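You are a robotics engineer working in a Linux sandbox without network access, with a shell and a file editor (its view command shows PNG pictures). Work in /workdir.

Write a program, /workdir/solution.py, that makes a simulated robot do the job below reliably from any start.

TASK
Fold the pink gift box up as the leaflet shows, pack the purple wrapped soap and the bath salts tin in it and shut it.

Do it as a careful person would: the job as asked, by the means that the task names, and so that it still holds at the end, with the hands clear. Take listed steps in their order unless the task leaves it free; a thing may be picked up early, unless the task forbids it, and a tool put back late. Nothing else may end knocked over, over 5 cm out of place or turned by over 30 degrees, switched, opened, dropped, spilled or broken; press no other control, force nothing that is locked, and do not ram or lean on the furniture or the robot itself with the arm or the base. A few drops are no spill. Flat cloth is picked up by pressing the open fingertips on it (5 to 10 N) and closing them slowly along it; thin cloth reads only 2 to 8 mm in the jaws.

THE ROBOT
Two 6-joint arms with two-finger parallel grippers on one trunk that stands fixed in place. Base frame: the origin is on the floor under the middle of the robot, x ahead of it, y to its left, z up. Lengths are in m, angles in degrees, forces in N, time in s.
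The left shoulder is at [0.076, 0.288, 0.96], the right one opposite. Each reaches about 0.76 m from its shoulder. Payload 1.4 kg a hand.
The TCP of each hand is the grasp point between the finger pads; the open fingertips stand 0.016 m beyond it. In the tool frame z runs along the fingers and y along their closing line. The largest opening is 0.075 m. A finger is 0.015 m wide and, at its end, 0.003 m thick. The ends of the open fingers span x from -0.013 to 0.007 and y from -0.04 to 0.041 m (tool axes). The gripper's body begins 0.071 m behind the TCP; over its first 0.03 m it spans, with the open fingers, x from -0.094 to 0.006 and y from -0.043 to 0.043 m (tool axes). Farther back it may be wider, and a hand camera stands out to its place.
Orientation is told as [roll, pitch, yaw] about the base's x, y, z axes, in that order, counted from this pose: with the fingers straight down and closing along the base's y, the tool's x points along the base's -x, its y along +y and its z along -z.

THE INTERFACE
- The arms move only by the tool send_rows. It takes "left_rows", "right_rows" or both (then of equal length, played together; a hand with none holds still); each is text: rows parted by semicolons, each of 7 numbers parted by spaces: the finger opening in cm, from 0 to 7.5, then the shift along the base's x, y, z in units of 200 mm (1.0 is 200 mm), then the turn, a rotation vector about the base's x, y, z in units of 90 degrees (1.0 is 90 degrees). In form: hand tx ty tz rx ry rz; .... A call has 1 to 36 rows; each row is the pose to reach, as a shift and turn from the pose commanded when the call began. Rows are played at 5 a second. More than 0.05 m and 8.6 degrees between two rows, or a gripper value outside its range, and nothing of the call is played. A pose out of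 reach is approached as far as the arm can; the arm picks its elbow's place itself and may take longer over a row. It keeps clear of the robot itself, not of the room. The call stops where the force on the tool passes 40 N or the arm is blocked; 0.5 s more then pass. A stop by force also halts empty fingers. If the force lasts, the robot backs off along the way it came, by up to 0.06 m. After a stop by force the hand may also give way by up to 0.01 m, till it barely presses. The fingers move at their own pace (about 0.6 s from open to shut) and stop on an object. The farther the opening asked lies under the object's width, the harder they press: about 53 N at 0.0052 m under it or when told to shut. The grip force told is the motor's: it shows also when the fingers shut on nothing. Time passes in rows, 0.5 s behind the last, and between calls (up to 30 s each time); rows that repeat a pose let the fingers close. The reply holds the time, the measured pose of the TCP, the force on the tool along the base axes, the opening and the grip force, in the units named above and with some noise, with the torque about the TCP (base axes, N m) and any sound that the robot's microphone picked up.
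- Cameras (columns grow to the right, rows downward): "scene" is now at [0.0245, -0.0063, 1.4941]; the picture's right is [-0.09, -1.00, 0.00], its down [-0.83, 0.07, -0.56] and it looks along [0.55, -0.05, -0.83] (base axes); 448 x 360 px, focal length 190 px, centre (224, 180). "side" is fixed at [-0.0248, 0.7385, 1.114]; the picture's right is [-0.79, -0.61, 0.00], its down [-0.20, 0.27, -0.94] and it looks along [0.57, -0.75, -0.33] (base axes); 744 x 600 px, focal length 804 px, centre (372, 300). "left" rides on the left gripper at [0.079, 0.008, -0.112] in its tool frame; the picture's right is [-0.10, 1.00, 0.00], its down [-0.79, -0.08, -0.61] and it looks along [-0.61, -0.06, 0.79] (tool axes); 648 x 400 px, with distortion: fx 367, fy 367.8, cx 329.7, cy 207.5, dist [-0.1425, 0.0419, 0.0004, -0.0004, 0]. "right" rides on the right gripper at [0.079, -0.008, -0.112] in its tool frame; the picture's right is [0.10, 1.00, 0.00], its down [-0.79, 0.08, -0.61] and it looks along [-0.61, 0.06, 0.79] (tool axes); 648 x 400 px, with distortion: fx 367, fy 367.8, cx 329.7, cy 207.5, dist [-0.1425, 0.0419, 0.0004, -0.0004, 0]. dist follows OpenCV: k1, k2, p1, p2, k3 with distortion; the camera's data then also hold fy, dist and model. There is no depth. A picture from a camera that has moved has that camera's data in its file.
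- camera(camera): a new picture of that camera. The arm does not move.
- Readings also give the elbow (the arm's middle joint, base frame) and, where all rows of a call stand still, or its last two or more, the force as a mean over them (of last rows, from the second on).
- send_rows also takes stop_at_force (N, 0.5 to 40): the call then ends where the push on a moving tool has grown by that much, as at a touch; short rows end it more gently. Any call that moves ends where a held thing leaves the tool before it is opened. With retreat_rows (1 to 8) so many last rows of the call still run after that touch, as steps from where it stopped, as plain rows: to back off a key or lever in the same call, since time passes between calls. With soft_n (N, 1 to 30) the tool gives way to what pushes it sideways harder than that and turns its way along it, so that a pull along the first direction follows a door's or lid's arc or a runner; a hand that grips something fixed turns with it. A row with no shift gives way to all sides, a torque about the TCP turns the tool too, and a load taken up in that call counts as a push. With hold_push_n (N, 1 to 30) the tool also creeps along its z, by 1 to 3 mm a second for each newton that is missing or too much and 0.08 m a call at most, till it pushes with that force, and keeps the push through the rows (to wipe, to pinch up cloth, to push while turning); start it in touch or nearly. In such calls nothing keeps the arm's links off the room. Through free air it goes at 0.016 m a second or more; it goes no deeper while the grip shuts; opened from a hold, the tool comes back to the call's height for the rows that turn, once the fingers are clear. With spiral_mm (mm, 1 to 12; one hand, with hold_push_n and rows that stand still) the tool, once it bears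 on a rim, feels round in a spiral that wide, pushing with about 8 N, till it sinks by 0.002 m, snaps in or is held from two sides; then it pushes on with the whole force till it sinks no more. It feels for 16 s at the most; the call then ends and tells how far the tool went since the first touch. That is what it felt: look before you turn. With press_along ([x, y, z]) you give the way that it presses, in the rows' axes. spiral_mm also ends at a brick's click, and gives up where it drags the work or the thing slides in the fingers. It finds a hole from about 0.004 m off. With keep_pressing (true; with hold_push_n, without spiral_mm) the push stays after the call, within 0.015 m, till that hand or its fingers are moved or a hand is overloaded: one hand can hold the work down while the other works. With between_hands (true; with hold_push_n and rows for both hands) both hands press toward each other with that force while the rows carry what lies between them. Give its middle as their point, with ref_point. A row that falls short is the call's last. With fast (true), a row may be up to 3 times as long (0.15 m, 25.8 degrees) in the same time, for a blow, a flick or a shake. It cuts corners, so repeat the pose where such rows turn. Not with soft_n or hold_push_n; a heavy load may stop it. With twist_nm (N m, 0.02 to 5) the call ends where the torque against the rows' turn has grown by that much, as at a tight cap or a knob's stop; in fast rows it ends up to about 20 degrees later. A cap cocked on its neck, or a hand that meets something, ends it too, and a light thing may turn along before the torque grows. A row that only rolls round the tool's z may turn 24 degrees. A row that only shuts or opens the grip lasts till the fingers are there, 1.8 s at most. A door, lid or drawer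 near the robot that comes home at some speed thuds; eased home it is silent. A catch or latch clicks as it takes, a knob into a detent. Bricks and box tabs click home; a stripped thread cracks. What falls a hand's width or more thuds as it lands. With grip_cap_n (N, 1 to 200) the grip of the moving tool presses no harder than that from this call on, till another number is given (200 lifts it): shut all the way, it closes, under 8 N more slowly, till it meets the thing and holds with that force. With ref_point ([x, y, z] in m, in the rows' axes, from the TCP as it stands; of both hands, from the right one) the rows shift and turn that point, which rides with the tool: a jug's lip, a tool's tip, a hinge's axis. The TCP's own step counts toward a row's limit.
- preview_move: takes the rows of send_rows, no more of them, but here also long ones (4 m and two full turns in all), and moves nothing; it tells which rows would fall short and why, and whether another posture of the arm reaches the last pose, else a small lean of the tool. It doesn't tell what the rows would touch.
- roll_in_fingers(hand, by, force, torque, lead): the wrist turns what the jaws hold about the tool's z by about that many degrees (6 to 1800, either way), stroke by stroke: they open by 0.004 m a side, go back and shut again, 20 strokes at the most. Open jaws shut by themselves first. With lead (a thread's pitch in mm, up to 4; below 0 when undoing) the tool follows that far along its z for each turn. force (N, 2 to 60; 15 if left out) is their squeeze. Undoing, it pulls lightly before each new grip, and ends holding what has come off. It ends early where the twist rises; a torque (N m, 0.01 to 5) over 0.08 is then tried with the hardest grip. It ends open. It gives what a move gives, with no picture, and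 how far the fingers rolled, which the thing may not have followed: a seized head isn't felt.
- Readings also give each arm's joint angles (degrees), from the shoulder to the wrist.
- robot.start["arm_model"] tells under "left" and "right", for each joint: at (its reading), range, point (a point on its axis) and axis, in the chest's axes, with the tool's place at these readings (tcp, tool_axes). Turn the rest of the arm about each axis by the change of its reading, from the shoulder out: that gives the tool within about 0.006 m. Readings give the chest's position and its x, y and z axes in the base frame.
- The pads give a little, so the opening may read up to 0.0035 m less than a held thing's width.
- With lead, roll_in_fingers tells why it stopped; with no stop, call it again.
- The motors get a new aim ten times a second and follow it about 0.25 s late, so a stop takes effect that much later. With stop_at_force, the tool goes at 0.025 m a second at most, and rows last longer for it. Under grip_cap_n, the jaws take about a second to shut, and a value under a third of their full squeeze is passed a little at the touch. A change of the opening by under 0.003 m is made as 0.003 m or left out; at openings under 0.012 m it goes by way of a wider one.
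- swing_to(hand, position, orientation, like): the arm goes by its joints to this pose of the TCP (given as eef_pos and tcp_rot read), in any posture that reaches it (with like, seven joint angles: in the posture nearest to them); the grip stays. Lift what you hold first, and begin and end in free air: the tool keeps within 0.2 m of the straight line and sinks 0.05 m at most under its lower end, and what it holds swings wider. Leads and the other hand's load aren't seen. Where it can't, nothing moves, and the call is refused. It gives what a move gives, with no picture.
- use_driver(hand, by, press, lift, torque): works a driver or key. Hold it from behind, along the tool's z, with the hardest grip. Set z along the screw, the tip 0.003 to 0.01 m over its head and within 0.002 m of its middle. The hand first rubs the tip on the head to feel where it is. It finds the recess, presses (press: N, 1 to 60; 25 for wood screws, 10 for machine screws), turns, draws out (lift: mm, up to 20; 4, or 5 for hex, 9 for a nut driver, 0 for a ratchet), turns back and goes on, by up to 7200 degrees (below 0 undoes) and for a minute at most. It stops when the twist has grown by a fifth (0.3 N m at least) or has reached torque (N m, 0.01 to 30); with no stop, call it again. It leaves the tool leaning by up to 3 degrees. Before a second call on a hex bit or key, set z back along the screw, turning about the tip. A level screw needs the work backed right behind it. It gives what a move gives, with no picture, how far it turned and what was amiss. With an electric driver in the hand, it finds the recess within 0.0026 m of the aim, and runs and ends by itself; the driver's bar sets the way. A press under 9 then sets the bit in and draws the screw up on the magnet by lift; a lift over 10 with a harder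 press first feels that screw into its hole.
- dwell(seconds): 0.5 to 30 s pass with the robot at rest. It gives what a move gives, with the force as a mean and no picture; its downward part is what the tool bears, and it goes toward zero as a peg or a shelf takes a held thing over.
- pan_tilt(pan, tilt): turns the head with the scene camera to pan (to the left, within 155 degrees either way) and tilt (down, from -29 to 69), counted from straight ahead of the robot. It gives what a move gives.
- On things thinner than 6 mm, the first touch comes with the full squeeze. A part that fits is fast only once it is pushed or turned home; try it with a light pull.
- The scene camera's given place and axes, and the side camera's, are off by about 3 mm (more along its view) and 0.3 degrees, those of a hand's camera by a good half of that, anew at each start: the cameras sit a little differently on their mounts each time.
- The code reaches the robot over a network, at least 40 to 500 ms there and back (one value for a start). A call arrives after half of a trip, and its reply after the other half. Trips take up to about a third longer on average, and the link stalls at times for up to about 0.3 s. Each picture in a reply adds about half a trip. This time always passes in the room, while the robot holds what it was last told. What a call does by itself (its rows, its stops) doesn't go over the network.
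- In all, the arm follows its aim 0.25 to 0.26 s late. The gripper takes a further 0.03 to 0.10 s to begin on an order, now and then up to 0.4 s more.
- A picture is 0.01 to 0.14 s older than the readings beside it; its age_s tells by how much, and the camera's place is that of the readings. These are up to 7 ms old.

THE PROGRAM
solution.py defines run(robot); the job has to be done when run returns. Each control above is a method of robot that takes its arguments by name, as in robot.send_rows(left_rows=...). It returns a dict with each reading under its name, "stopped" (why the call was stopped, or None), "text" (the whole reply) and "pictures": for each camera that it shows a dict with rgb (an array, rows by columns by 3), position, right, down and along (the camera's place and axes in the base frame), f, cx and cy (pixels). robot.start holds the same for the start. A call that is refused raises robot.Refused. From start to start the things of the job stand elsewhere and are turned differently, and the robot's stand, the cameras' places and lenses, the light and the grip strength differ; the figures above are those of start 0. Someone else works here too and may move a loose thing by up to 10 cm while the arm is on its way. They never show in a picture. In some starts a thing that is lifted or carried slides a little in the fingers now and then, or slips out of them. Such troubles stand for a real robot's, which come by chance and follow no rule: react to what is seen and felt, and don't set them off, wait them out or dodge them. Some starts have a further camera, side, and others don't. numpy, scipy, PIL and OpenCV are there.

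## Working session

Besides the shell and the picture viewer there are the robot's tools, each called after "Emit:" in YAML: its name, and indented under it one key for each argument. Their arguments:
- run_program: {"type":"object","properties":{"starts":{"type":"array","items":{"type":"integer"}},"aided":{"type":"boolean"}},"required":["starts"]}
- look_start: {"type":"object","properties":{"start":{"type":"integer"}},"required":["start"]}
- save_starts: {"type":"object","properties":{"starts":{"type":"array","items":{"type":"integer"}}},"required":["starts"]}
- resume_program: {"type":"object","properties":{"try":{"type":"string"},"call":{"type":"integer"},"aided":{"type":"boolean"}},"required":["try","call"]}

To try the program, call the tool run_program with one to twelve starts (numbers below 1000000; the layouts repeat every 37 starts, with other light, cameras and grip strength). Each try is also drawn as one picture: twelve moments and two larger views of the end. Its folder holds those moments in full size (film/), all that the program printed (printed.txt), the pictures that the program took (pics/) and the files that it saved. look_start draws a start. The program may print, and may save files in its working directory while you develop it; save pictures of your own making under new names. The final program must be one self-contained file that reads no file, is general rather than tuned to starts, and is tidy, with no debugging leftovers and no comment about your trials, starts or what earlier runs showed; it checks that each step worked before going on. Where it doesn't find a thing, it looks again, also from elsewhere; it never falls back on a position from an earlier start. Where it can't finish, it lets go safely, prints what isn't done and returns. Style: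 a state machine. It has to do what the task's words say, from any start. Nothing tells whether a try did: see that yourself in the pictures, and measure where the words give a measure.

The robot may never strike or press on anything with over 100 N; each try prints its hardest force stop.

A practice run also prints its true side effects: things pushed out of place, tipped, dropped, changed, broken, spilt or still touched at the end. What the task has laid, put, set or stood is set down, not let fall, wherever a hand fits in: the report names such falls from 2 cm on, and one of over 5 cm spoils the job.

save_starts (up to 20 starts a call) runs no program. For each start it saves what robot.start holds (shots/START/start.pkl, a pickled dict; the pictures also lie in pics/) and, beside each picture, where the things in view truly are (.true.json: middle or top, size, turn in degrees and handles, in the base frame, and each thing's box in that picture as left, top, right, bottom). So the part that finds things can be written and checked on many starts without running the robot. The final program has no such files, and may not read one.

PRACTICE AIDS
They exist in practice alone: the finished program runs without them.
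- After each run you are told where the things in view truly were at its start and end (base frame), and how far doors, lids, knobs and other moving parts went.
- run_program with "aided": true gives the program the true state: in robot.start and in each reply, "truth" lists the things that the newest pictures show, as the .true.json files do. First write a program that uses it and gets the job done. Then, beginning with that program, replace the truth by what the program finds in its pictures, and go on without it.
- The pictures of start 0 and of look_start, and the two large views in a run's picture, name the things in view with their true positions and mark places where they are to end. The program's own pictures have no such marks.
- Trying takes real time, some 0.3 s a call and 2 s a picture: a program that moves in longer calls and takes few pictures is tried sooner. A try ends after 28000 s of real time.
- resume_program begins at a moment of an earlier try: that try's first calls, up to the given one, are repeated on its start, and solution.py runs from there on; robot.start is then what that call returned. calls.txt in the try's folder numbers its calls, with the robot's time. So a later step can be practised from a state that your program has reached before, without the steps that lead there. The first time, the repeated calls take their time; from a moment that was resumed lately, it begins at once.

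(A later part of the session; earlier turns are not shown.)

```bash
cd /workdir; cat src/60_bench.py src/80_job.py
```

```text
# ---------------------------------------------------------------- keeping track of the box

WOBBLE = 0.002, 0.5
RANGES = {name: (-6, 120) for name in PANELS}


def convincing(fit):
    return fit.count > 50 and fit.share > 0.6 and not fit.missed


class Bench:
    """The workplace: the arms, the furniture, the box as it was last seen, and the looking that keeps them known."""

    def __init__(self, rig):
        self.rig, self.arms, self.planner = rig, rig.arms, None
        self.box, self.gifts = Box(np.eye(4)), gifts()
        # Hinges that rest on the table or are locked, and the ranges of those that were moved since the last look.
        self.fixed, self.unsure, self.guesses = dict(self.box.angle), {}, []
        self.pressed, self.hunted, self.latest = 0, None, self.arms['left']
        self.random = np.random.default_rng(0)

    def survey(self, pan):
        """Finds the furniture and the box with the head's camera."""
        self.rig.call('pan_tilt', pan=pan, tilt=57)
        view = self.rig.picture()
        table, sure_of_table = find_table(view)
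        leaflet, sure_of_leaflet = find_leaflet(view, table)
        view.hide(leaflet_corners(leaflet), 1)
        tray, sure_of_tray = find_tray(view, table)
        angle, states = self.box.angle, [self.box, *self.guesses[:2]]
        if angle['base'] + angle['back wall'] > 20:
            states.insert(1, self.box.bent({'base': angle['back wall'], 'back wall': angle['base']}))
        fit, state = max(((find_box(view, state, table), state) for state in states), key=lambda pair: pair[0].score)
        if min(sure_of_table, sure_of_leaflet, sure_of_tray) > 0.4:
            self.planner = Planner(self.rig, table, leaflet, tray)
            self.planner.things.update({gift.name: gift.block(gift.place) for gift in self.gifts if gift.place is not None and gift.spot is None})
        if not self.planner or fit.count < 40 or fit.share < 0.4:
            raise Setback('the table, the leaflet, the tray or the box is not to be seen')
        self.guesses = [other for other in states + self.guesses[2:12] if other is not state]
        self.adopt(state.at(fit.box.place))

    def adopt(self, box):
        """Takes this for the state of the box. Of its base and its back wall, one lies on the table."""
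        down, up = sorted(('base', 'back wall'), key=box.angle.get)
        self.fixed[down] = 0
        if box.angle[up] > 12:
            self.fixed.pop(up, None)
        self.box = box.bent(self.fixed)

    def boxes(self):
        """The states of the box that a hand must keep clear of."""
        return [self.box, *(guess.at(self.box.place) for guess in self.guesses[:1])]

    def travel(self, arm, pose, opening=None):
        """Takes an arm through free air to a pose. The fingers move only there, lest they catch the card."""
        arm.chain, arm.contact, self.latest = arm.calibrated or arm.chain, TIP, arm
        opening = arm.opening if opening is None else opening
        path = self.planner.path(arm, pose, max(opening, arm.width()), self.boxes())
        keys = [Key(pose, push=NONE) for pose in arm.chain.poses(path)]
        if arm.load is not None:
            return arm.go(*keys, step=0.02, carrying=True)
        if abs(opening - arm.opening) > 0.001:
            keys += [Key(opening=opening)] * 3
        arm.go(*keys, step=0.04, turn_step=7.5, grip_cap_n=200)
        if (arm.adrift or np.linalg.norm(arm.miss()) > 0.015) and self.planner.free_room(arm, arm.goal[None], opening, self.boxes())[0] > 0.8:
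            arm.swing(pose)

    def park(self, *arms):
        for arm in arms:
            if steps_in(gap(arm.aim(), HOME[arm.hand]), 0.03, 10) > 1:
                self.travel(arm, HOME[arm.hand])

    def release(self):
        """Sets down what a hand carries, and backs both hands away from the card, the one that holds it last."""
        for arm in (self.latest, self.other(self.latest)):
            with contextlib.suppress(Setback):
                if arm.load is not None and arm.width() > 0.03:
                    arm.go(raised(arm.aim(), TABLE + 0.006 - apply(arm.aim(), arm.load.grid())[:, 2].min()), step=0.005, stop_at_force=8)
            arm.load = None
            if self.planner and (arm.push.any() or self.planner.free_room(arm, arm.joints()[None], arm.width(), self.boxes())[0] < 1):
                arm.withdraw()

    def clear_hands(self):
        for arm in self.arms.values():
            with contextlib.suppress(Setback):
                self.park(arm)

    def locked(self):
        """Whether the front wall stands and both its tabs have clicked, or it has borne pressing thrice. It then holds the sides too."""
        if self.box.angle['front wall'] < 80:
            self.rig.clicks = self.pressed = 0
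        if self.rig.clicks + self.pressed < 3 or not self.pressed:
            return False
        self.fixed.update(zip(FRONT, (89.5, 86, 93)), **dict.fromkeys(FRONT_EARS, 90), **dict.fromkeys(SIDES, 89))
        self.box = self.box.bent(self.fixed)
        return True

    def holds(self, gift):
        x, y, _ = np.abs(apply(inv(self.box.place), gift.place[:3, 3]))
        return x < 0.06 and y < 0.045

    def find(self, gift):
        """Looks for a gift, each time from where the likeliest of the places not yet seen show best."""
        def near(place, spread):
            return np.exp(-np.sum((spots - place[:3, 3])[:, :2] ** 2, 1) / (2 * spread ** 2)) * (0.03 / spread) ** 2

        things, self.hunted = self.planner.things, gift
        things.pop(gift.name, None)
        spots = apply(self.planner.edge, patch(np.arange(0.02, 0.48, 0.025), np.arange(-0.6, 0.6, 0.025))) + 0.023 * EZ
        odds = near(things['tray'].pose, 0.045) + 0.2 * near(things['tray'].pose, 0.12) + 0.1 * near(self.box.place, 0.15) + 0.001
        if gift.place is not None:
            odds += 5 * near(gift.place, 0.015) + near(gift.place, 0.06) + near(self.box.place, 0.04)
        gift.place = gift.spot = None
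        for _ in range(16):
            spot, likely = spots[odds.argmax()], np.argsort(-odds)[:60]
            plans = [view for arm in self.arms.values() if arm.calibrated for view in self.viewpoints(arm, spot, 0.2, 0.34, 20)]
            if not plans:
                odds *= 1 - 0.4 * near(shift(spot), 0.03)
                continue
            view = self.take(max(plans, key=lambda view: 3 * np.average(self.shows(view, spots[likely]), weights=odds[likely])
                                 - 0.12 * view.distance))
            odds *= 1 - 0.9 * self.shows(view, spots)
            found = gift.find([view], spot, 0.25)
            if found is not None and gift.place is None and self.shows(view, found[None, :3, 3])[0] < 0.5:
                gift.place, odds = found, odds + 5 * odds.max() * near(found, 0.015)
            elif found is not None:
                gift.place, self.hunted = found, None
                if self.holds(gift):
                    gift.spot = apply(inv(self.box.place), found[:3, 3])
                else:
                    things[gift.name] = gift.block(found)
                return
        gift.place = None
        raise Setback(f'the {gift.name} is not to be seen')

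    def shows(self, view, spots):
        """How well a view would show a gift at each of these spots: from 0 to 1."""
        pixels, depth = view.project(spots[:, None] + ring(0.04, 10))
        unhidden = self.box.cast(view.pose[:3, 3], view.rays(pixels.reshape(-1, 2)))[0].reshape(depth.shape) * depth < 1
        rays = view.pose[:3, 3] - spots
        steep = np.clip(0.3 + rays[:, 2] / np.linalg.norm(rays, axis=1), 0, 1)
        return np.mean(view.read(view.clear, pixels) * unhidden * (depth > 0.05), 1) ** 3 * steep

    def other(self, arm):
        return self.arms[OTHER[arm.hand]]

    def hinges(self, free=3.0):
        """How far each hinge may be from the angle that it is believed to have."""
        return {name: 8.0 if name in self.unsure else 0.7 if name in self.fixed else free for name in PANELS}

    def expect(self, angles, *guesses, low=-30, high=30):
        """Notes the angles that hinges should have after a step, and others that they may have if it failed."""
        for name, angle in angles.items():
            self.fixed.pop(name, None)
            self.unsure[name] = max(min(angle + low, self.box.angle[name] - 6), -6), angle + high
        self.box, self.guesses = self.box.bent(angles), [self.box.bent(guess) for guess in guesses]

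    def doubt(self, names):
        """Has the next look measure anew the hinges that carry these panels, unless they are fixed."""
        carriers = [name for name in PANELS if family(name) & set(names) and name not in self.fixed]
        self.expect({name: self.box.angle[name] for name in carriers})

    def approach(self, arm, pose, opening):
        """Brings a hand near the card, makes sure that the card is still there, and corrects the arm by what it sees."""
        self.travel(arm, pose, opening)
        self.glance(arm)

    def glance(self, arm):
        """An arm that twice running fails to see the box where it should is calibrated anew."""
        view = arm.picture()
        fit = refine([view], self.box, 0.0015, self.hinges(1.5), WOBBLE)
        if fit.share < 0.65:
            wider = refine([view], self.box, 0.0015, self.hinges(1.5), (0.01, 1.5), (40, 28, 18, 10, 5, 3))
            fit = wider if wider.share > 0.65 and wider.count > 30 else fit
        arm.misses = arm.misses + 1 if fit.expected > 40 and fit.share < 0.45 else 0
        if arm.misses:
            if arm.misses % 2 == 0:
                arm.calibrated = None
            self.doubt(fit.missed)
            raise Setback('the box is not as it was')
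        arm.chain = arm.chain.adjusted(0, fit.views[0].pose @ inv(view.pose))
        self.box = fit.box.bent(self.fixed)

    def viewpoints(self, arm, target, near=0.17, far=0.32, count=40):
        """Postures in free air from which the arm's camera sees a point, and the views from them."""
        draw, n = self.random.uniform, 30 * count
        lean = np.radians(draw(0, 45, n)) * way(draw(0, 360, n))
        R = (Rotation.from_rotvec(np.c_[lean.real, lean.imag, np.zeros(n)]) * Rotation.from_rotvec(draw(0, 2 * np.pi, (n, 1)) * EZ)).as_matrix() @ DOWN
        spot = apply(arm.lens, np.c_[draw(-0.35, 0.35, n), draw(-0.35, -0.05, n), np.ones(n)] * draw(near, far, (n, 1)))
        poses = np.tile(np.eye(4), (n, 1, 1))
        poses[:, :3, :3], poses[:, :3, 3] = R, target - np.einsum('nij,nj->ni', R, spot)
        joints, ease = arm.chain.ease(poses)
        joints = joints[(ease > 0.5) & (poses[:, 2, 3] > TABLE + 0.09)][:3 * count]
        if len(joints):
            joints = joints[self.planner.free_room(arm, joints, 0.075, self.boxes()) > 1.2][:count]
        return [self.view_from(arm, posture) for posture in joints]

    @staticmethod
    def view_from(arm, joints):
        view = copy.copy(arm.sight)
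        view.arm, view.joints, view.pose = arm, joints, arm.chain.poses(joints)[0] @ arm.lens
        view.distance = np.abs(joints - arm.goal) @ [1, 1, 1, 0.5, 0.5, 0.3]
        return view

    def take(self, plan):
        """Takes the picture that a planned view stands for."""
        if plan.distance > 0.01:
            self.travel(plan.arm, plan.arm.chain.poses(plan.joints)[0], 0.0)
        return plan.arm.picture()

    def calibrate(self, arm):
        """Fits the offsets of an arm's joints, its place and its camera's mount to pictures of the box."""
        self.park(self.other(arm))
        seen, tried, values = [], [], np.zeros(18)
        for _ in range(14):
            target = self.box.rim[self.random.integers(len(RIM.point))] * 0.4 + self.box.rim.mean(0) * 0.6
            plans = self.viewpoints(arm, target, *((0.17, 0.32) if seen else (0.27, 0.38)))
            if not plans:
                continue
            plan = max(plans, key=lambda view: min(len(view.edges(self.box, 3).depth), 45 if seen else 999) / 30 - 0.15 * view.distance
                       + min((np.linalg.norm((view.joints - joints) * [2, 2, 2, 1, 1, 0.5]) for joints in tried), default=0))
            tried.append(plan.joints)
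            fit = self.register(self.take(plan), 0.03 if len(seen) > 1 else 0.07)
            if fit.count > 50 and fit.share > 0.65:
                seen.append(fit)
                values, misfits = fit_arm(arm, seen, values, self.box.place[:3, 3])
                if np.sum(misfits < 3) >= 8:
                    arm.calibrated = arm.chain
                    return
        arm.chain, arm.lens = arm.nominal, arm.mount
        raise Setback(f'the {arm.hand} arm could not be calibrated')

    def register(self, view, reach):
        """Fits the pose of a view that may be far off to the box."""
        found = copy.copy(view)
        found.pose = self.box.place @ inv(relocate([view], self.box, reach, 12).place) @ view.pose
        fits = [refine([start], self.box, 1e-5, self.hinges(1.0), (0.02, 4), (30, 20, 12, 8, 5, 3)) for start in (view, found)]
        return max(fits, key=lambda fit: fit.score)

    def look(self):
        """Takes pictures, each from where it tells the most, till the box is known again."""
        arms, views, known = [arm for arm in self.arms.values() if arm.calibrated], [], 0
        for arm in arms:
            arm.chain = arm.calibrated
        wanted = np.r_[0.001, 0.001, 0.007, np.radians([1.5 if name in self.unsure else 4 for name in PANELS])]
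        prior = np.diag(spreads(0.02, self.hinges(), WOBBLE)[:OWN] ** -2.0)
        for attempt in range(6):
            moved = np.isin(RIM.panel, [PANELS.index(name) for name in self.unsure or PANELS])
            plans = [self.view_from(arm, arm.goal) for arm in arms if not views]
            plans += [view for arm in arms for view in self.viewpoints(arm, self.box.rim[moved].mean(0) * 0.6 + self.box.rim.mean(0) * 0.4, count=20)]
            if not plans:
                continue
            gains = [foreseen(view, self.box, WOBBLE) for view in plans]
            doubts = [np.sqrt(np.diag(np.linalg.inv(prior + known + gain))) for gain, _ in gains]
            worth = [np.log(min(count, 130) + 1) - np.log(np.maximum(doubt / wanted, 1)).sum() - 0.12 * view.distance - 0.3 * (view.distance > 0.01)
                     for view, doubt, (_, count) in zip(plans, doubts, gains)]
            views = views[-3:] + [self.take(plans[np.argmax(worth)])]
            known = known * 0.7 + gains[np.argmax(worth)][0]
            fit = self.explain(views)
            if fit.count > 50 and fit.share > 0.6:
                surprises = {name: RANGES[name] for name in set(PANELS) - {*self.unsure, *self.fixed, 'base'}
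                             if abs(fit.box.angle[name] - self.box.angle[name]) > 12}
                self.unsure.update(surprises)
                self.adopt(fit.box)
                settled = not surprises and all(fit.doubt[name] < 2.5 for name in self.unsure)
                if (convincing(fit) or attempt > 2) and (settled or attempt > 1):
                    self.unsure, self.guesses = {}, []
                    return
        raise Setback('the box is lost')

    def explain(self, views):
        """The state of the box that agrees best with the views."""
        def polished(box, slide=0.005):
            return refine(views, box, slide, self.hinges(), WOBBLE)

        def scanned(fit, ranges):
            box = fit.box
            for name in PANELS:
                if name in ranges:
                    box = scan(fit.views, box, name, *ranges[name])
            return max(fit, polished(box), key=lambda fit: fit.score)

        best, moving = polished(self.box), set().union(*map(family, self.unsure)) if len(self.unsure) < 3 else ()
        guesses = sorted(self.guesses, key=lambda guess: -sum(view.agreement(guess.at(best.box.place)) for view in best.views))
        for reach, swing in ((0, 0), (0.03, 12), (0.13, 45)):
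            for box in [self.box, *(guess.at(self.box.place) for guess in guesses[:3])]:
                fit = scanned(polished(relocate(views, box, reach, swing, skip=moving) if reach else box), self.unsure)
                best = max(best, fit, key=lambda fit: fit.score)
            if best.missed and best.share > 0.5:
                best = scanned(best, {name: RANGES[name] for name in best.missed if name not in ('base', 'wall top', *self.fixed)})
            if convincing(best):
                break
        return best


def fit_arm(arm, fits, values, centre):
    """Sets the arm's calibration by the fitted poses of its views; gives the values and each view's misfit."""
    def use(x):
        arm.chain = arm.nominal.adjusted(x[:6], shift(x[12:15]) @ about(centre, x[15:]))
        arm.lens = frame(turn(x[9:12]), x[6:9]) @ arm.mount

    def misfits(x):
        use(x)
        return np.einsum('nij,nj->ni', weights, [gap(fit.views[0].pose, pose) for fit, pose in zip(fits, arm.chain.poses(joints) @ arm.lens)])

    joints, prior = np.array([fit.views[0].joints for fit in fits]), np.repeat([0.05, 0.05, 0.002, 0.005, 0.012, 0.015], 3)
    unmodelled = np.diag(np.repeat([0.0008, 0.003], 3) ** 2)
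    weights = np.array([np.linalg.inv(np.linalg.cholesky(fit.covariance[OWN:, OWN:] + unmodelled)) for fit in fits])
    values = least_squares(lambda x: np.r_[misfits(x).ravel(), x / prior], values, loss='soft_l1', f_scale=2, x_scale=prior).x
    return values, np.sqrt(np.mean(misfits(values) ** 2, 1))
# ---------------------------------------------------------------- the state machine

class Job:
    """Each state is a method that returns the next state."""

    def __init__(self, robot):
        self.bench = Bench(Rig(robot))
        self.tries, self.before, self.met = collections.Counter(), {}, set()
        self.skills, self.skill, self.picks, self.leg = [], None, None, None
        self.legs = self.setbacks = self.surveys = 0

    def run(self):
        state = self.start
        while state:
            try:
                state = state()
            except (Setback, ArithmeticError, LookupError, ValueError, cv2.error) as setback:
                state = self.after(setback, state)

    def after(self, setback, state):
        """The state to go on with when another has failed."""
        print(f'Setback: {setback}')
        self.setbacks += 1
        if state == self.give_up:
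            return None
        if self.setbacks > 40:
            return self.give_up
        return self.survey if state in (self.start, self.survey, self.look, self.recover) else self.recover

    def start(self):
        for arm in self.bench.arms.values():
            arm.swing(HOME[arm.hand])
        return self.survey

    def survey(self):
        bench = self.bench
        self.surveys += 1
        if self.surveys > 8:
            return self.give_up
        if bench.planner:
            bench.clear_hands()
        bench.survey((4, -12, 18)[(self.surveys - 1) % 3])
        if not any(arm.calibrated for arm in bench.arms.values()):
            bench.calibrate(bench.arms['left' if bench.box.place[1, 3] > 0 else 'right'])
        return self.look

    def look(self):
        self.bench.look()
        if self.bench.hunted:
            self.bench.find(self.bench.hunted)
        return self.choose

    def stalled(self, name):
        """Whether the last try at a fold added nothing."""
        before = self.before.get(f'fold the {name}')
        return before and self.bench.box.angle[name] < before.angle[name] + 2

    def folded(self, name, good, fair, least, patience):
        """Whether a fold will do. It should rest at good. Fair is enough once it has stalled, and least when tries are spent."""
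        spent = name in self.met or self.tries[f'fold the {name}'] >= patience
        if self.bench.box.angle[name] >= (least if spent else fair if self.stalled(name) else good):
            self.met.add(name)
            return True
        return False

    def open_steps(self):
        """The skills that would further the first step of the leaflet that is not done."""
        bench, angle = self.bench, self.bench.box.angle
        if not bench.locked():
            if angle['front wall'] >= 80:
                return [LockFront()]
            return ([Stroke(name) for name in SIDES if not self.folded(name, 75, 66, 55, 8)]
                    or [Ear(name, 112) for name in FRONT_EARS if not self.folded(name, 52, 46, 38, 2)]
                    + [Ear(name, 156) for name in BACK_EARS if not self.folded(name, 83, 75, 62, 2)]
                    or [RollFront()])
        on_lid = ([Stroke(name) for name in WINGS if not self.folded(name, 87, 83, 80, 9)]
                  or [Stroke(name) for name in ['flap'] if not self.folded(name, 50, 45, 40, 8)])
        loose = [gift for gift in bench.gifts if gift.spot is None]
        if on_lid and len(loose) == len(bench.gifts):
            return on_lid if angle['base'] > 25 else [RaiseBack()]
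        if angle['base'] > 10:
            return [SetDown()]
        for gift in loose:
            if gift.place is None:
                bench.find(gift)
        if loose:
            packs = [Pack(gift) for gift in loose]
            return [pack for pack in packs if any(o.cost < 0.9 for o in pack.takes(bench))][:1] or [Pull(loose[0])]
        return [] if angle['back wall'] > 80 and angle['lid'] > 82 else [Shut()]

    def rate(self, skill):
        """A skill's plans, what they cost where the box now is, and what its earlier tries add to that."""
        plans = skill.plans(self.bench)
        bests = [self.bench.planner.best(roles) for roles in plans]
        return SimpleNamespace(skill=skill, plans=plans, picks=bests[0][1], wear=0.15 * self.tries[skill.label],
                               cost=sum(min(cost, most) for (cost, _), most in zip(bests, DEAREST)))

    def choose(self):
        """Picks the next skill, keeping to the one in hand while it gets on, and has the box moved if that helps."""
        bench = self.bench
        self.skills = self.open_steps()
        if not self.skills:
            return self.finish
        skills = [skill for skill in self.skills if self.tries[skill.label] < skill.PATIENCE]
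        if not skills:
            return self.give_up
        if self.skill and (self.legs or not self.stalled(getattr(self.skill, 'name', None))):
            skills = [skill for skill in skills if skill.label == self.skill.label] or skills
        wishes = [self.rate(skill) for skill in skills]
        best = min(wishes, key=lambda wish: wish.cost + wish.wear)
        self.skill, self.picks = best.skill, best.picks
        if best.cost > 0.5 * sum(map(len, best.plans)) and self.legs < (2 if self.picks else 6):
            wish, self.leg = bench.planner.station(bench.box, wishes, Carry().grips(bench.box), min(best.cost, 6) + best.wear - 0.1)
            if wish:
                self.skill = wish.skill
                return self.carry
        if not self.picks:
            self.tries[self.skill.label] += 1
            raise Setback(f'no way to {self.skill.label}')
        return self.work

    def prepare(self, arms):
        """Calibrates the arms that are new to the work and parks the idle one. Tells whether the plan still holds."""
        new = [arm for arm in arms if not arm.calibrated]
        for arm in new:
            self.bench.calibrate(arm)
        self.bench.park(*(arm for arm in self.bench.arms.values() if arm is not arms[-1]))
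        return not new

    def carry(self):
        if not self.prepare([self.leg.arm]):
            return self.choose
        self.legs += 1
        Carry().do(self.bench, self.leg)
        return self.look

    def work(self):
        if not self.prepare([o.arm for o in self.picks]):
            return self.choose
        self.legs = 0
        self.tries[self.skill.label] += 1
        self.before[self.skill.label] = self.bench.box
        self.skill.do(self.bench, *self.picks)
        return self.look

    def recover(self):
        self.bench.release()
        return self.look

    def finish(self):
        self.bench.clear_hands()
        self.bench.rig.wait(20)
        self.bench.look()
        if self.open_steps():
            return self.choose
        self.bench.clear_hands()
        print('The box is folded, packed and shut.')

    def give_up(self):
        print('Not done:', ', '.join(skill.label for skill in self.skills) or 'finding the box', 'and all that follows.')
        self.bench.release()
        self.bench.clear_hands()


def run(robot):
    Job(robot).run()
```

```bash
cd /workdir; cat src/75_pack.py
```

```text
# ---------------------------------------------------------------- packing and shutting

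class Pack:
    """Lifts a gift and sets it down in its half of the box."""
    PATIENCE = 7

    def __init__(self, gift):
        self.gift, self.label = gift, f'pack the {gift.name}'

    def grip(self, o):
        """The tool's pose on the gift, and the gift's place in the tool once the pads have squared it up."""
        gift, level = self.gift, turn(EZ * np.radians(o.roll))
        R = turn(EY * np.radians(o.lean)) @ DOWN
        canted = gift.place[:3, :3] @ level @ turn(EX * np.radians(o.cant))
        deep = gift.size[2] - 0.004 - gift.size[1] / 2 * abs(way(o.cant).imag) - 0.005 * abs(way(o.lean).imag)
        pose = tip_at(canted @ R, gift.place[:3, 3] - EZ * deep)
        return pose, inv(pose) @ frame(canted, gift.place[:3, 3])

    def takes(self, bench):
        gift = self.gift

        def trace(o):
            pose, o.cost = self.grip(o)[0], abs(o.cant) / 40 + abs(o.lean) / 150
            return [raised(backed(pose, 0.02), 0.04), pose]

        options = choices(roll=range(0, 360, 20 if gift.round else 180), lean=(0, -12, 12, -25, 25, -38, 38),
                          cant=(0,) if gift.round else (0, -6, 6, -12, 12))
        ways = Ways(options, trace, [], 0.068, ignore=('tray', gift.name))
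        return [o for arm in bench.arms.values() for o in bench.planner.picks(ways, arm, np.eye(4))]

    def setting(self, box, o):
        spot = np.array([o.half * (36 if self.gift.round else 31), 5, 2.5]) * MM + EZ * self.gift.size[2]
        return box.place @ frame(turn(EZ * np.radians(o.end)), spot) @ inv(self.grip(o)[1])

    def ways(self, bench):
        halves = [-np.sign(gift.spot[0]) for gift in bench.gifts if gift.spot is not None] or (1, -1)
        options = [SimpleNamespace(roll=o.roll, lean=o.lean, cant=o.cant, cost=o.cost, hand=o.arm.hand, errand=o.poses, half=half, end=end)
                   for o in self.takes(bench) for half in halves for end in ((0, 180) if self.gift.round else (90, -90))]

        def trace(o):
            pose = self.setting(bench.box, o)
            o.support = apply(pose, TIP)
            return [raised(pose, 0.062), pose]

        return Ways(options, trace, [bench.box] * 2, self.gift.size[1] + 0.01, touch=('base',), shun=bench.box)

    def plans(self, bench):
        return [[self.ways(bench)], *Shut().plans(bench)]

    def aim(self, bench, o):
        """Hovers over the gift, and follows it till the hand's camera has it where it is expected."""
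        gift = self.gift
        for _ in range(3):
            bench.travel(o.arm, raised(backed(self.grip(o)[0], 0.02), 0.04))
            before, found = gift.place, gift.find([o.arm.picture()], gift.place[:3, 3], 0.025)
            change = 0 if gift.round or found is None else (heading(found) - heading(before) + 90) % 180 - 90
            if found is None or abs(change) > 15:
                break
            gift.place = lying(*found[:2, 3], heading(before) + change, found[2, 3])
            if np.linalg.norm(found[:3, 3] - before[:3, 3]) < 0.01:
                return
        raise Setback(f'the {gift.name} is not where it was')

    def touch_down(self, arm, pose):
        """Lowers the open hand round the gift till a fingertip meets what the gift lies on. Gives the pose just above that."""
        arm.go(backed(pose, 0.02), pose, step=0.012, hold=1)
        arm.settle()
        arm.go(Key(raised(pose, -0.012), push=-2 * EZ), step=0.004, hold=1)
        higher = -0.012 - arm.miss()[2]
        if higher > 0.009:
            raise Setback(f'the fingers do not get round the {self.gift.name}')
        arm.go(Key(raised(pose, higher + 0.001), push=NONE))
        return arm.aim()

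    def do(self, bench, o):
        arm, gift = o.arm, self.gift
        bench.approach(arm, raised(self.setting(bench.box, o), 0.08), 0.068)
        seen_at_box = arm.chain
        bench.planner.things.pop(gift.name, None)
        bench.hunted = gift
        self.aim(bench, o)
        pose, held = self.grip(o)
        pose = self.touch_down(arm, pose)
        arm.go(Key(opening=gift.size[1] - 0.014), hold=7, grip_cap_n=gift.force)
        if not -0.006 < arm.width() - gift.size[1] < 0.009:
            raise Setback(f'the {gift.name} is not in the fingers')
        arm.load = gift.block(held)
        arm.go(raised(pose, 0.03), step=0.012, carrying=True)
        pose = self.setting(bench.box, o)
        bench.travel(arm, raised(pose, 0.062))
        arm.chain = seen_at_box
        arm.go(raised(pose, 0.05), pose, step=0.01, hold=1, carrying=True)
        arm.go(Key(push=-2 * EZ), hold=1, carrying=True)
        if arm.miss()[2] < -0.012:
            arm.go(Key(raised(pose, 0.062), push=NONE), step=0.012, carrying=True)
            bench.travel(arm, raised(self.grip(o)[0], 0.03))
            raise Setback(f'the {gift.name} does not go in')
        arm.load, gift.place = None, pose @ held
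        arm.go(Key(opening=gift.size[1] + 0.01, push=NONE), hold=3, grip_cap_n=200)
        arm.go(raised(pose, 0.08), step=0.015)


class Pull:
    """Hooks a gift that is too far off to be gripped, and draws it nearer."""
    PATIENCE = 5

    def __init__(self, gift):
        self.gift, self.label = gift, f'draw the {gift.name} nearer'

    def poses(self, o):
        place = self.gift.place @ frame(turn(EZ * np.radians(o.roll)))
        R = place[:3, :3] @ turn(EX * np.radians(o.lean)) @ turn(EZ * o.flip * np.pi / 2) @ DOWN
        return [tip_at(R, apply(place, np.array([0, y, z]) * MM)) for y, z in ((42, 30), (42, -11), (-30, -11), (-20, 30))]

    def plans(self, bench):
        def trace(o):
            o.cost, o.errand = o.lean / 150, self.poses(o)
            return o.errand

        away = [roll for roll in (0, 180) if self.gift.place[:2, 1] @ self.gift.place[:2, 3] * way(roll).real > 0]
        options = choices(roll=away, flip=FLIPS, lean=(10, 20, 30, 40, 50))
        return [[Ways(options, trace, [], 0.045, ignore=('tray', self.gift.name), shun=bench.box)]]

    def do(self, bench, o):
        poses, bench.hunted = self.poses(o), self.gift
        bench.travel(o.arm, poses[0], 0.045)
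        o.arm.go(*poses[1:], step=0.008)


class Shut:
    """One hand swings the lid over, while the other keeps the box from sliding and then tucks the flap in."""
    label, PATIENCE = 'shut the lid', 8
    # Angles of the back wall and the lid, the place on the lid that is pushed (mm), and the hand's lean.
    # The trailing finger goes down well behind the back wall, and then comes forward to back it.
    SWING = [(72, 18, 110, 35), (84, 28, 92, 35), (90, 40, 68, 35), (90, 52, 54, 35), (90, 63, 52, 35),
             (90, 63, 64, 35), (90, 72, 65, 30), (90, 80, 66, 26), (90, 90, 66, 21)]

    @staticmethod
    def state(box, wall, lid, flap=None):
        return box.bent({'back wall': wall, 'lid': lid, 'flap': box.angle['flap'] if flap is None else flap})

    def swing(self, box):
        """States of the box, with the place of the leading fingertip and the lean of its hand."""
        wall, lid = box.angle['back wall'], box.angle['lid']
        if lid > 25:
            first = [(box, box.behind('lid', 0, 190, off), 35) for off in (45, 12, -2)]
        else:
            half = self.state(box, max(wall, (wall + 72) / 2), max(lid, (lid + 18) / 2))
            first = [(state, state.point(0, 255.6, -1.5, 'lid') + box.place[:3, :3] @ [0, off, -0.015], 35)
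                     for state, off in ((box, 0.04), (box, 0.01), (half, 0.008))]
        states = [self.state(box, max(w, wall), max(a, min(lid, 63))) for w, a, _, _ in self.SWING]
        return first + [(state, state.behind('lid', 0, 122.7 + (y if lid <= 25 else min(y, 67)), -2), lean)
                        for state, (_, _, y, lean) in zip(states, self.SWING)]

    @staticmethod
    def pushing(box, o, point, lean):
        H = box.hinge('back wall')
        x, _, z = apply(inv(H), point) / MM
        return astride(H, o, 90 - lean, x + 1j * z, inner_tip(o, 0.078))

    def tuck(self, box):
        """States of the box, with the place of the shut fingertips."""
        over, on_flap = self.state(box, 90, 63), [self.state(box, 90, *angles) for angles in ((63,), (63, 85), (63, 114), (72, 110))]
        return ([(box, box.point(0, -100, 60))] + [(over, box.point(0, y, z)) for y, z in ((-77, 42), (-112, 55), (-114, 98))]
                + [(over, over.behind('flap', 0, 314, 18))]
                + [(state, state.behind('flap', 0, 284.6, off)) for state, off in zip(on_flap, (6, 0, 0, 0))])

    def plans(self, bench):
        box = bench.box
        swing, tuck = self.swing(box), self.tuck(box)
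        swing = swing[:9:-1] + swing[:10]

        def trace(o):
            o.cost, o.support = abs(o.tilt) / 150, box.point(0, 0, 0)
            return [self.pushing(box, o, point, lean) for _, point, lean in swing]

        holder = Ways(choices(flip=FLIPS, tilt=TILTS, y=[0]), trace, [state for state, _, _ in swing], 0.075,
                      skip=(*BACK_EARS, 'back wall', 'lid', 'flap'))
        worker = Ways(fingertip_options(), lambda o: [tip_at(box.place[:3, :3] @ o.R, point) for _, point in tuck],
                      [state for state, _ in tuck], 0.0, touch=('flap', *FRONT))
        return [[worker, holder]]

    @staticmethod
    def sink(arm):
        """Presses harder, little by little, till the fingertip is down at its aim."""
        while arm.miss()[2] < 0 and arm.push[2] > -9:
            arm.go(Key(push=arm.push - EZ), hold=1)

    def do(self, bench, o, holder):
        arm, other, rig = o.arm, holder.arm, bench.rig
        R = bench.box.place[:3, :3] @ o.R
        bench.approach(arm, tip_at(R, self.tuck(bench.box)[0][1]), 0.0)
        bench.approach(other, self.pushing(bench.box, holder, *self.swing(bench.box)[0][1:]), 0.075)
        box = bench.box
        swing = [self.pushing(box, holder, point, lean) for _, point, lean in self.swing(box)]
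        tuck, back, rest = [tip_at(R, point) for _, point in self.tuck(box)], box.place[:3, 1], box.angle['flap']
        bench.expect({'back wall': 89, 'lid': 91, 'flap': 87}, {'back wall': 52, 'lid': 45, 'flap': rest},
                     {'back wall': 85, 'lid': 65, 'flap': rest}, low=-15, high=8)
        arm.go(tuck[1], step=0.01)
        other.contact = inner_tip(holder, 0.075)
        other.go(swing[1], step=0.01)
        pushes = ((0.5, 0), (1, 0), (1.5, 0), (2, 0.5), (1.5, 1.5), (0.5, 2.5), (0.5, 2))
        other.go(*(Key(pose, push=-back * a - EZ * b) for pose, (a, b) in zip(swing[2:], pushes)), Key(push=-1.5 * EZ), step=0.008, hold=1)
        arm.go(*tuck[2:6], step=0.012)
        other.contact, trims = inner_tip(holder, -0.075), {arm: NONE, other: NONE}
        for lid, flap, pose in [(63, angle, swing[8]) for angle in np.arange(114, rest + 3, -13)[::-1]] + [(72, 112, swing[9])]:
            state = self.state(box, 90, lid, flap)
            push = state.frames['flap'][:3, 2] * 0.1 * min(flap - rest, 55)
            servo(rig, {arm: Key(tip_at(R, state.behind('flap', 0, 284.6)), push=push),
                        other: Key(pose, push=-back * (0.5 + 0.8 * push @ back) - 1.5 * EZ)}, trims)
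        other.contact = inner_tip(holder, 0.075)
        other.go(Key(swing[10], push=other.push * [1, 1, 0] - 3 * EZ), step=0.004, hold=1)
        self.sink(other)
        rig.move({arm: [Key(push=NONE), shift(-0.03 * back) @ arm.aim()], other: [Key(push=other.push * EZ - back), Key()]}, step=0.01)
        other.go(Key(swing[11], push=-back - 2.5 * EZ), step=0.004, hold=2)
        self.sink(other)
        rig.wait(30)
        other.go(Key(push=NONE), *swing[7::-1], step=0.015)
```

```bash
cd /workdir; cat dev/sum.sh; cat dev/part.sh; dev/sum.sh 101_start6 | tail -50 | cut -c1-220
```

```text
#!/bin/bash
# sum.sh RUN [from] [to]: one line per step
awk -v a=${2:-0} -v b=${3:-9999} '{n=substr($1,2)+0; if (n>=a && n<=b) print}' /workdir/runs/$1/out.txt | grep "== \|TRUE\|PRINT\|CRASH\|FOUND\|heard\|stopped\|REFUSED" | sed 's/ c[0-9]*\]/]/; s/  */ /g; s/ tilt 0//; s/ yaw / y/; s/fold the //; s/== WORK//; s/=\([-0-9]*\)\.00/=\1/g; s/flip=/f/g; s/tilt=/t/g; s/cost=/c/g; s/side=//g; s/behind=[0-9.]* //; s/most=/m/; s/dip=/d/' | python3 -c "
import sys,re
old=[];line=''
for l in sys.stdin:
    l=l.strip()
    if ' TRUE ' in l:
        w=l.split()[3:]; line+=' => '+' '.join(x for x in w if x not in old); old=w
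    else: print(line[:${4:-190}]); line=l
print(line)"
#!/bin/bash
# part.sh run from to [exclude] [width]: log lines by call number
awk -v a=$2 -v b=$3 '{n=substr($1,2)+0; if (n>=a && n<=b) print}' /workdir/runs/$1/out.txt | grep -v "${4:-explain\|glance\|SEEN\|register\|  cal }" | sed 's/ c[0-9]*\]/]/; s/  */ /g; s/ tilt 0//; s/ yaw / y/' | cut -c1-${5:-170}
[116 t347]  left side left f-1 t0 y=-12 d0 m36 c0.28 => 326,222,722 ls=78
[126 t388]  left front ear left f-1 t-85 y=-3 c0.02 | right right side f1 t20 y=20 c0.54
[145 t442] == CARRY for left front ear left left side f-1 t-0 y=-0 c0 -> 308,305,721 y-132.4 r => 305,299,722 y-134.0 ls=77
[155 t476]  left front ear left f-1 t-85 y=-3 c0.04 | right right side f1 t20 y=20 c0.19 => 304,303,722 rs=80 lfe=63
[175 t539] == CARRY for right front ear left left side f-1 t-0 y=-0 c0 -> 385,182,721 y152.2 rs => 382,181,722 y151.0 ls=76
[187 t582]  right front ear left f-1 t85 y=3 c0 | right left side f1 t-40 y=-20 c0.22 => 385,181,722 rs=81 rfe=64 ls=78
[207 t641] == CARRY for right back ear left right side f-1 t0 y=0 c0 -> 426,222,721 y151.5 rs => 421,219,722 rs=82
[224 t685]  right back ear left f1 t-95 y=-3 c0.16 | right left side f1 t-40 y=-20 c0.22 => 420,220,722 rbe=88
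[243 t749] == CARRY for left back ear left right side f-1 t0 y=0 c0 -> 422,261,721 y76.3 rs= => 420,260,722 y77.0 fw=2
[254 t786] == CARRY for left back ear left left side f1 t-0 y=-0 c0 -> 423,62,721 y2.1 rs=83 => 419,61,722 y2.0 ls=77
[264 t817]  left back ear left f-1 t85 y=3 c0.08 | right right side f1 t-40 y=-25 c0.25 => 420,62,722 rs=83 ls=76 lbe=88
[284 t887] == CARRY for roll the front wall in left left side f1 t-20 y=-0 c0.10 -> 401,142,721 y-12.5 rs => 398,142,722 y-13.0 ls=77
[297 t938]  roll the front wall in right f1 t0 y=0 c0.07 | left left side f1 t-40 y=-20 c0.27
[323 t994] ['heard: click, click'] => 397,143,722 fw=90 wt=80 iw=99 rs=89 rfe=90 ls=89 lfe=90
[334 t1025]  click the front wall home left f1 t0 y=0 c0.03 => fw=89 wt=89 iw=90
[353 t1072] == CARRY for back wall up left right side f-1 t0 y=0 c0 -> 400,23,721 y17.6 fw=9 => 399,25,722 y17.0
[363 t1107]  back wall up right c0.21 | left c0.09 => 394,41,767 tilt 39 bw=39 rbe=90 lbe=90
[380 t1173] == CARRY for left wing left right side f-1 t0.21 y=0 c0 -> 394,365,767 y32.7 bas => 395,355,768 y32.0 40 bw=40
[391 t1225]  left wing left f-1 t-15 y=-12 d8 m20 c0.27 => lw=23
[402 t1255]  left wing left f1 t0 y=0 d0 m36 c0.21 => 
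[416 t1306]  left wing left f1 t0 y=0 d0 m36 c0.22
[422 t1330] stopped: stopped in row 23 (left hand): the held thing left the tool; the commanded pose is now the => 442,402,766 y41.0 38 bw=38 lw=54
[431 t1367]  left wing left f-1 t0 y=0 d0 m28 c0.16 => lw=99
[443 t1412] == CARRY for right wing left right side f-1 t0.96 y=0 c0 -> 464,38,766 y56.5 base => 459,42,766 y56.0
[453 t1470]  right wing left f-1 t0 y=0 d2.80 m28 c0.53 => rw=22
[465 t1526]  right wing left f-1 t0 y=0 d0 m36 c0.08 => rw=45
[475 t1550]  right wing left f-1 t0 y=0 d0 m28 c0.10 => 459,41,766 rw=96
[484 t1588] == CARRY for flap left right side f-1 t0.87 y=0 c0 -> 384,365,766 y41.5 bas => 381,362,767 y41.0 39 bw=39
[493 t1628]  flap left f-1 t0 y=0 d8 m20 c0.31 => flap=22
[502 t1652] == CARRY for flap left right side f1 t1.13 y=0 c0.01 -> 391,364,765 y26.7 bas => 384,367,767 y26.0
[512 t1678]  flap left f-1 t0 y=24 d2.80 m28 c0.19 => 386,365,767 flap=37
[523 t1703]  flap left f-1 t0 y=0 d0 m20 c0.08 => 386,364,767 iw=91 flap=62
[533 t1741]  stand the box on its base left left side f1 t15 y=-0 c0.10 => 393,348,721
[547 t1783] FOUND purple wrapped soap 442,-213,743 -82 | true [('438,-209,734', -82.0)]
[549 t1786] FOUND bath salts tin 355,-223,744 0 | true [('352,-216,734', -86.0)]
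[549 t1786] == CARRY for pack the purple wrapped soap left right side f-1 t0 y=0 c0 -> 358,109,721 y11.5 fw= => 353,109,721 y11.0
[561 t1834]  pack the purple wrapped soap right roll=180 lean=0 cant=6 c0.99 hand=right half=-1 end=90 => 
[583 t1888] FOUND purple wrapped soap 327,108,743 -79 packed | true [('322,109,733', -79.0)]
[583 t1888]  pack the bath salts tin left roll=300 lean=-25 cant=0 c0.21 hand=left half=1 end=0 => 
[604 t1952] FOUND bath salts tin 378,119,744 0 packed | true [('376,120,733', -15.0)]
[604 t1952]  shut the lid right c0.16 | left f-1 t0 y=0 c0.04 => 356,90,721 y10.0 wt=88 bw=51 lid=47 flap=47 rbe=89 lbe=89
[653 t2080]  shut the lid right c0.16 | left f-1 t0 y=0 c0.04 => 354,91,721 wt=89 iw=90 bw=52 lid=54 flap=7 rbe=88 rw=94 ls=90 lw=97
[701 t2200]  shut the lid right c0.16 | left f-1 t0 y=0 c0.04 => 359,75,721 y9.0 flap=-6 rs=90 rbe=90 rw=91 lw=95
[759 t2314]  shut the lid right c0.18 | left f-1 t0 y=0 c0.04 => 364,60,721 iw=91 lid=55 rw=88
[821 t2438]  shut the lid right c0.18 | left f-1 t0 y=0 c0.03 => 370,46,721 wt=88 rbe=89 lw=97
[878 t2553]  shut the lid right c0.18 | left f-1 t0 y=0 c0.02 => 374,29,721 y8.0 rs=91 rbe=90 rw=91
[934 t2667]  shut the lid right c0.17 | left f-1 t0 y=0 c0.01 => 379,18,721 rs=92 rw=93 lw=96
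[996 t2807]  shut the lid right c0.18 | left f-1 t0 y=0 c0 => 385,7,721 y7.0 rs=91 ls=91 lw=98
[1054 t2936] == give_up
[1054 t2936] PRINT Not done: shut the lid and all that follows.
```

```bash
cd /workdir; cat src/90_dev.py; cat dev/st.py; cat dev/show.py
```

```text
# ================================================================ development hooks
import base64, io, pickle, time, zlib, traceback, os
CONFIG = {}
#CONFIG#
DEV = SimpleNamespace(out=None, calls=0, truth={}, t=0, pics=0, job=None, cpu=0, views=[])
def P(*a):
    if DEV.out is None: DEV.out = open('out.txt', 'w')
    print(f'[{DEV.calls} t{DEV.t:.0f} c{time.process_time() - DEV.cpu:.0f}]', *a, file=DEV.out, flush=True)
def fm(v): return ','.join(str(int(round(x))) for x in v)
def short(n): return n.replace('pink gift box ', '').replace('lid wing', 'wing').replace('lid flap', 'flap')
def ab(k): return ''.join(w[0] for w in k.split()) if ' ' in k else k
def angles(A): return ' '.join(f'{ab(k)}={v:.0f}' for k, v in A.items() if abs(v) > 1.5)
def true_box():
    t = DEV.truth.get('pink gift box')
    if not t: return ''
    A = {short(k): v['now'] for k, v in DEV.truth.items() if k.startswith('pink gift box ') and 'now' in v}
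    return f"{fm(np.array(t['centre']) * 1000)} yaw {t['yaw']:.1f} tilt {t.get('tilt', 0):.0f} " + angles({k: A[k] for k in PANELS if k in A})
def est_box(box): return f"{fm(box.point(0, 0, 0, 'base') * 1000)} yaw {wrapped(heading(box.place)):.1f} " + angles(box.angle)

def tru(name): return next((v['now'] for k, v in DEV.truth.items() if short(k) == name), 0)
def NOTE(s, skill, o, box):
    if not DEV.truth or not CONFIG.get('notes', 1): return
    arm = o.arm; H = box.hinge(skill.name); R = H[:3, :3].T; z = -(R @ arm.pose()[:3, 2]); a = tru(skill.name)
    tips = [apply(inv(H) @ arm.pose(), inner_tip(o, m * arm.width())) * 1000 for m in (1, -1)]
    P(f'   {s:7} a={a:5.1f} lean {np.degrees(np.arctan2(-z[0], z[2])):5.1f} w {arm.width() * 1000:.1f} g {arm.grip()} pin {fm(tips[0])} out {fm(tips[1])}',
      'card', fm(R @ (DEV.truth['pink gift box']['centre'] - box.point(0, 0, 0, 'base')) * 1000), 'F', fm(R @ arm.rig.reading[arm.hand + '_force']), 'cmd', fm([np.linalg.norm(gap(arm.commanded, arm.read())[:3]) * 1000]))
_call = Rig.call
def call(self, name, **k):
    try: r = _call(self, name, **k)
    except Setback as e: P('REFUSED', name, e); raise
    DEV.calls += 1; DEV.t = r.get('time', DEV.t)
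    for t in r.get('truth') or []: DEV.truth[t['name']] = t
    if name == 'camera' and CONFIG.get('pics', 1):
        for c, p in r['pictures'].items(): cv2.imwrite(f'my_{DEV.calls:04d}_{c}.jpg', p['rgb'][..., ::-1], [cv2.IMWRITE_JPEG_QUALITY, 92])
    if r.get('stopped'): P('  stopped:', r['stopped'][:90])
    if 'heard' in r['text']: P('  ', re.findall('heard:.*', r['text']))
    if 'out of reach' in r['text']: P('   out of reach')
    return r
Rig.call = call

def changes():
    now = true_box().replace('yaw ', 'y=').replace('tilt ', 't=').split(); old = getattr(DEV, 'told', []); DEV.told = now
    return ' '.join([w for w in now if w not in old] + [w.split('=')[0] + '=0' for w in old if '=' in w and not any(v.startswith(w.split('=')[0] + '=') for v in now)])
_move = Rig.move
def move(self, keys, **k):
    f = sys._getframe(1)
    while f.f_code.co_name in ('go', 'move'): f = f.f_back
    try: _move(self, keys, **k)
    finally:
        if CONFIG.get('moves', 1) and f.f_code.co_name not in ('travel',):
            for a in keys:
                P(f"    {f.f_code.co_name[:4]}:{f.f_lineno % 1000} {a.hand[0]} miss {fm(a.miss() * 1000)} w{a.width() * 1000:.0f} {'p ' + fm(a.push) if a.push.any() else ''} F {fm(self.reading[a.hand + '_force'])}",
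                  changes() if CONFIG.get('moves', 1) > 1 else '')
import sys
Rig.move = move

def traced(cls, name, before=None, after=None):
    old = getattr(cls, name)
    def new(self, *a, **k):
        if before: before(self, *a, **k)
        r = old(self, *a, **k)
        if after: after(self, r, *a, **k)
        return r
    new.__name__ = name
    setattr(cls, name, new)

def light(view):
    v = copy.copy(view); v.__dict__.pop('odds', None); v.__dict__.pop('arm', None)
    return dict(pose=v.pose, f=v.f, centre=v.centre, size=v.size, clear=cv2.imencode('.png', v.clear)[1], jpg=cv2.imencode('.jpg', v.rgb[..., ::-1], [cv2.IMWRITE_JPEG_QUALITY, 96])[1])
def keep(kind, bench, views, **more):
    if CONFIG.get('pics', 1):
        pickle.dump(dict(views=[light(v) for v in views], place=bench.box.place, angle=bench.box.angle, fixed=bench.fixed, unsure=bench.unsure,
                         guesses=[g.angle for g in bench.guesses], truth=DEV.truth, **more), open(f'v_{DEV.calls:04d}_{kind}.pkl', 'wb'))
def fit_text(f): return f'n {f.count}/{f.expected} share {f.share:.2f} score {f.score:.0f} missed {[ab(m) for m in f.missed]}'
def explained(b, f, views):
    P('  explain', len(views), fit_text(f), '|', est_box(f.box))
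    keep('look', b, views, fit=(f.box.place, f.box.angle, [v.pose for v in f.views]))
traced(Bench, 'explain', None, explained)
traced(Bench, 'look', None, lambda b, r: (P('SEEN ', est_box(b.box)), P('TRUE ', true_box())))
traced(Bench, 'register', None, lambda b, f, v, reach: (P('  register', fit_text(f), fm(gap(f.views[0].pose, v.pose) * np.repeat([1000, 57.3], 3))),
                                                      keep('reg', b, [v], fit=(f.box.place, f.box.angle, [u.pose for u in f.views]))))
traced(Bench, 'survey', None, lambda b, r, pan: P('SURVEY', est_box(b.box), '| true', true_box(), '| edge', fm(b.planner.edge[:2, 3] * 1000),
       {k: fm(t.pose[:3, 3] * 1000) for k, t in b.planner.things.items()}))
traced(Bench, 'find', None, lambda b, r, g: P('FOUND', g.name, fm(g.place[:3, 3] * 1000), round(heading(g.place)), 'packed' * (g.spot is not None),
       '| true', [(fm(np.array(t['centre']) * 1000), t.get('yaw')) for k, t in DEV.truth.items() if k == g.name]))
_fit_arm = fit_arm
def fit_arm(arm, fits, values, centre):
    v, m = _fit_arm(arm, fits, values, centre)
    P('  cal', arm.hand, np.degrees(v[:6]).round(1), 'moved', fm(v[12:15] * 1000), np.degrees(v[15:]).round(1), 'misfit', m.round(1)); return v, m
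_refine = refine
def refine(views, box, *a):
    f = _refine(views, box, *a)
    if sys._getframe(1).f_code.co_name == 'glance':
        P('  glance', fit_text(f), 'view', (gap(f.views[0].pose, views[0].pose) * np.repeat([1000, 57.3], 3)).round(1), 'box', fm(gap(f.box.place, box.place)[:2] * 1000))
        keep('glance', DEV.job.bench, views, fit=(f.box.place, f.box.angle, [u.pose for u in f.views]))
    return f
def option(o): return o.arm.hand + ' ' + ' '.join(f'{k}={v:.2f}' if isinstance(v, float) else f'{k}={v}' for k, v in vars(o).items() if np.isscalar(v))
def chose(j, r):
    if r.__name__ == 'carry': P('== CARRY for', j.skill.label, option(j.leg), '->', est_box(j.bench.box.at(j.leg.moves[-1] @ j.bench.box.place))[:24])
    elif r.__name__ == 'work': P('== WORK', j.skill.label, ' | '.join(map(option, j.picks)))
    else: P('==', r.__name__)

class Saver(pickle.Pickler):
    def persistent_id(self, o):
        if o is DEV.job.bench.rig.robot: return 'robot'
        if isinstance(o, type) and globals().get(o.__name__) is o and o.__module__ == Box.__module__: return 'class ' + o.__name__
        if callable(o) and getattr(o, '__name__', '') == '<lambda>': return 'tint %d' % [g.tint for g in DEV.job.bench.gifts].index(o)
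        if isinstance(o, np.ndarray) and o.size > 200000 and (o.ndim == 3 or o.dtype == np.float32): return 'none'
        if o is DEV.job.bench.rig.reading: return 'reading'
class Loader(pickle.Unpickler):
    def persistent_load(self, k):
        return {'robot': DEV.robot, 'none': None, 'reading': DEV.robot.start}[k] if ' ' not in k else globals().get(k[6:], SimpleNamespace) if k[0] == 'c' else gifts()[int(k[5:])].tint
class Stop(BaseException): pass
def choosing(j):
    if CONFIG.get('save', 1):
        b = io.BytesIO(); Saver(b).dump((j, DEV.calls, DEV.truth)); open(f'state_{DEV.calls:04d}.bin', 'wb').write(zlib.compress(b.getvalue()))
    if any(s.label.endswith(w) for w in CONFIG.get('until', []) for s in j.open_steps()) or DEV.t > CONFIG.get('time', 1e9) + DEV.t0: raise Stop
traced(Job, 'choose', choosing, chose)
traced(Job, 'after', lambda j, e, s: None if isinstance(e, Setback) else P('CRASH', traceback.format_exc()))
_print = print
def print(*a, **k):
    if 'file' not in k: P('PRINT', *a)
    _print(*a, **k)

def run(robot):
    DEV.cpu, DEV.robot, DEV.t0 = time.process_time(), robot, robot.start.get('time', 0)
    try:
        if 'state' in CONFIG and not (robot.start.get('time', 9) < 0.5):
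            DEV.job, DEV.calls, DEV.truth = Loader(io.BytesIO(zlib.decompress(base64.b64decode(CONFIG['state'])))).load()
            DEV.job.start = DEV.job.choose
            exec(CONFIG.get('patch', ''), globals(), dict(job=DEV.job, bench=DEV.job.bench))
        else:
            for t in robot.start.get('truth') or []: DEV.truth[t['name']] = t
            DEV.job = Job(robot)
        DEV.job.run()
    except Stop: P('STOP')
    except Exception: P('CRASH', traceback.format_exc()); _print('CRASH', traceback.format_exc()[-300:])
    P('END', true_box(), dict(DEV.job.tries), 'setbacks', DEV.job.setbacks)
"""helpers: load a saved state with the current sources"""
import glob, sys, os
text = '\n\n'.join(open(f).read() for f in sorted(glob.glob('/workdir/src/[1-9]*.py')))
exec(compile(text, 'all', 'exec'))
np.set_printoptions(precision=2, suppress=True, linewidth=200)
def P(*a): _print(*a)
def state(run, call):
    DEV.robot = SimpleNamespace(start={})
    job, calls, truth = Loader(io.BytesIO(zlib.decompress(open(f'/workdir/runs/{run}/state_{call:04d}.bin', 'rb').read()))).load()
    DEV.job, DEV.truth = job, truth
    return job, job.bench
CONFIG['save'] = 0
"""show.py RUN CALL kind : overlay of the fit on the views"""
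exec(open('/workdir/dev/lib.py').read())
def load(run, call, kind='look'):
    d = pickle.load(open(glob.glob(f'/workdir/runs/{run}/v_{int(call):04d}_{kind}.pkl')[0], 'rb'))
    views = []
    for v in d['views']:
        u = View.__new__(View); u.pose, u.f, u.centre, u.size = v['pose'], v['f'], v['centre'], v['size']
        u.clear = cv2.imdecode(v['clear'], 0); u.rgb = np.ascontiguousarray(cv2.imdecode(v['jpg'], 1)[..., ::-1])
        r, g, b = u.colours(0.7); white, dark, purple = np.maximum(b - 205, 0), np.maximum(60 - r, 0), np.maximum(b - r - 20, 0)
        u.pink = np.clip(r + b - 2 * g + 0.8 * white - 0.5 * dark - 6 * purple, -25, 70); views.append(u)
    return d, views
if __name__ == '__main__':
    ims = []
    for spec in sys.argv[2:]:
        call, _, kind = spec.partition(':')
        d, views = load(sys.argv[1], call, kind or 'look')
        for v, p in zip(views, d['fit'][2]): v.pose = p
        ims += [overlay(v, Box(*d['fit'][:2])) for v in views]
    sheet(ims, min(2, len(ims)), 1400 if len(ims) > 1 else 800)
```

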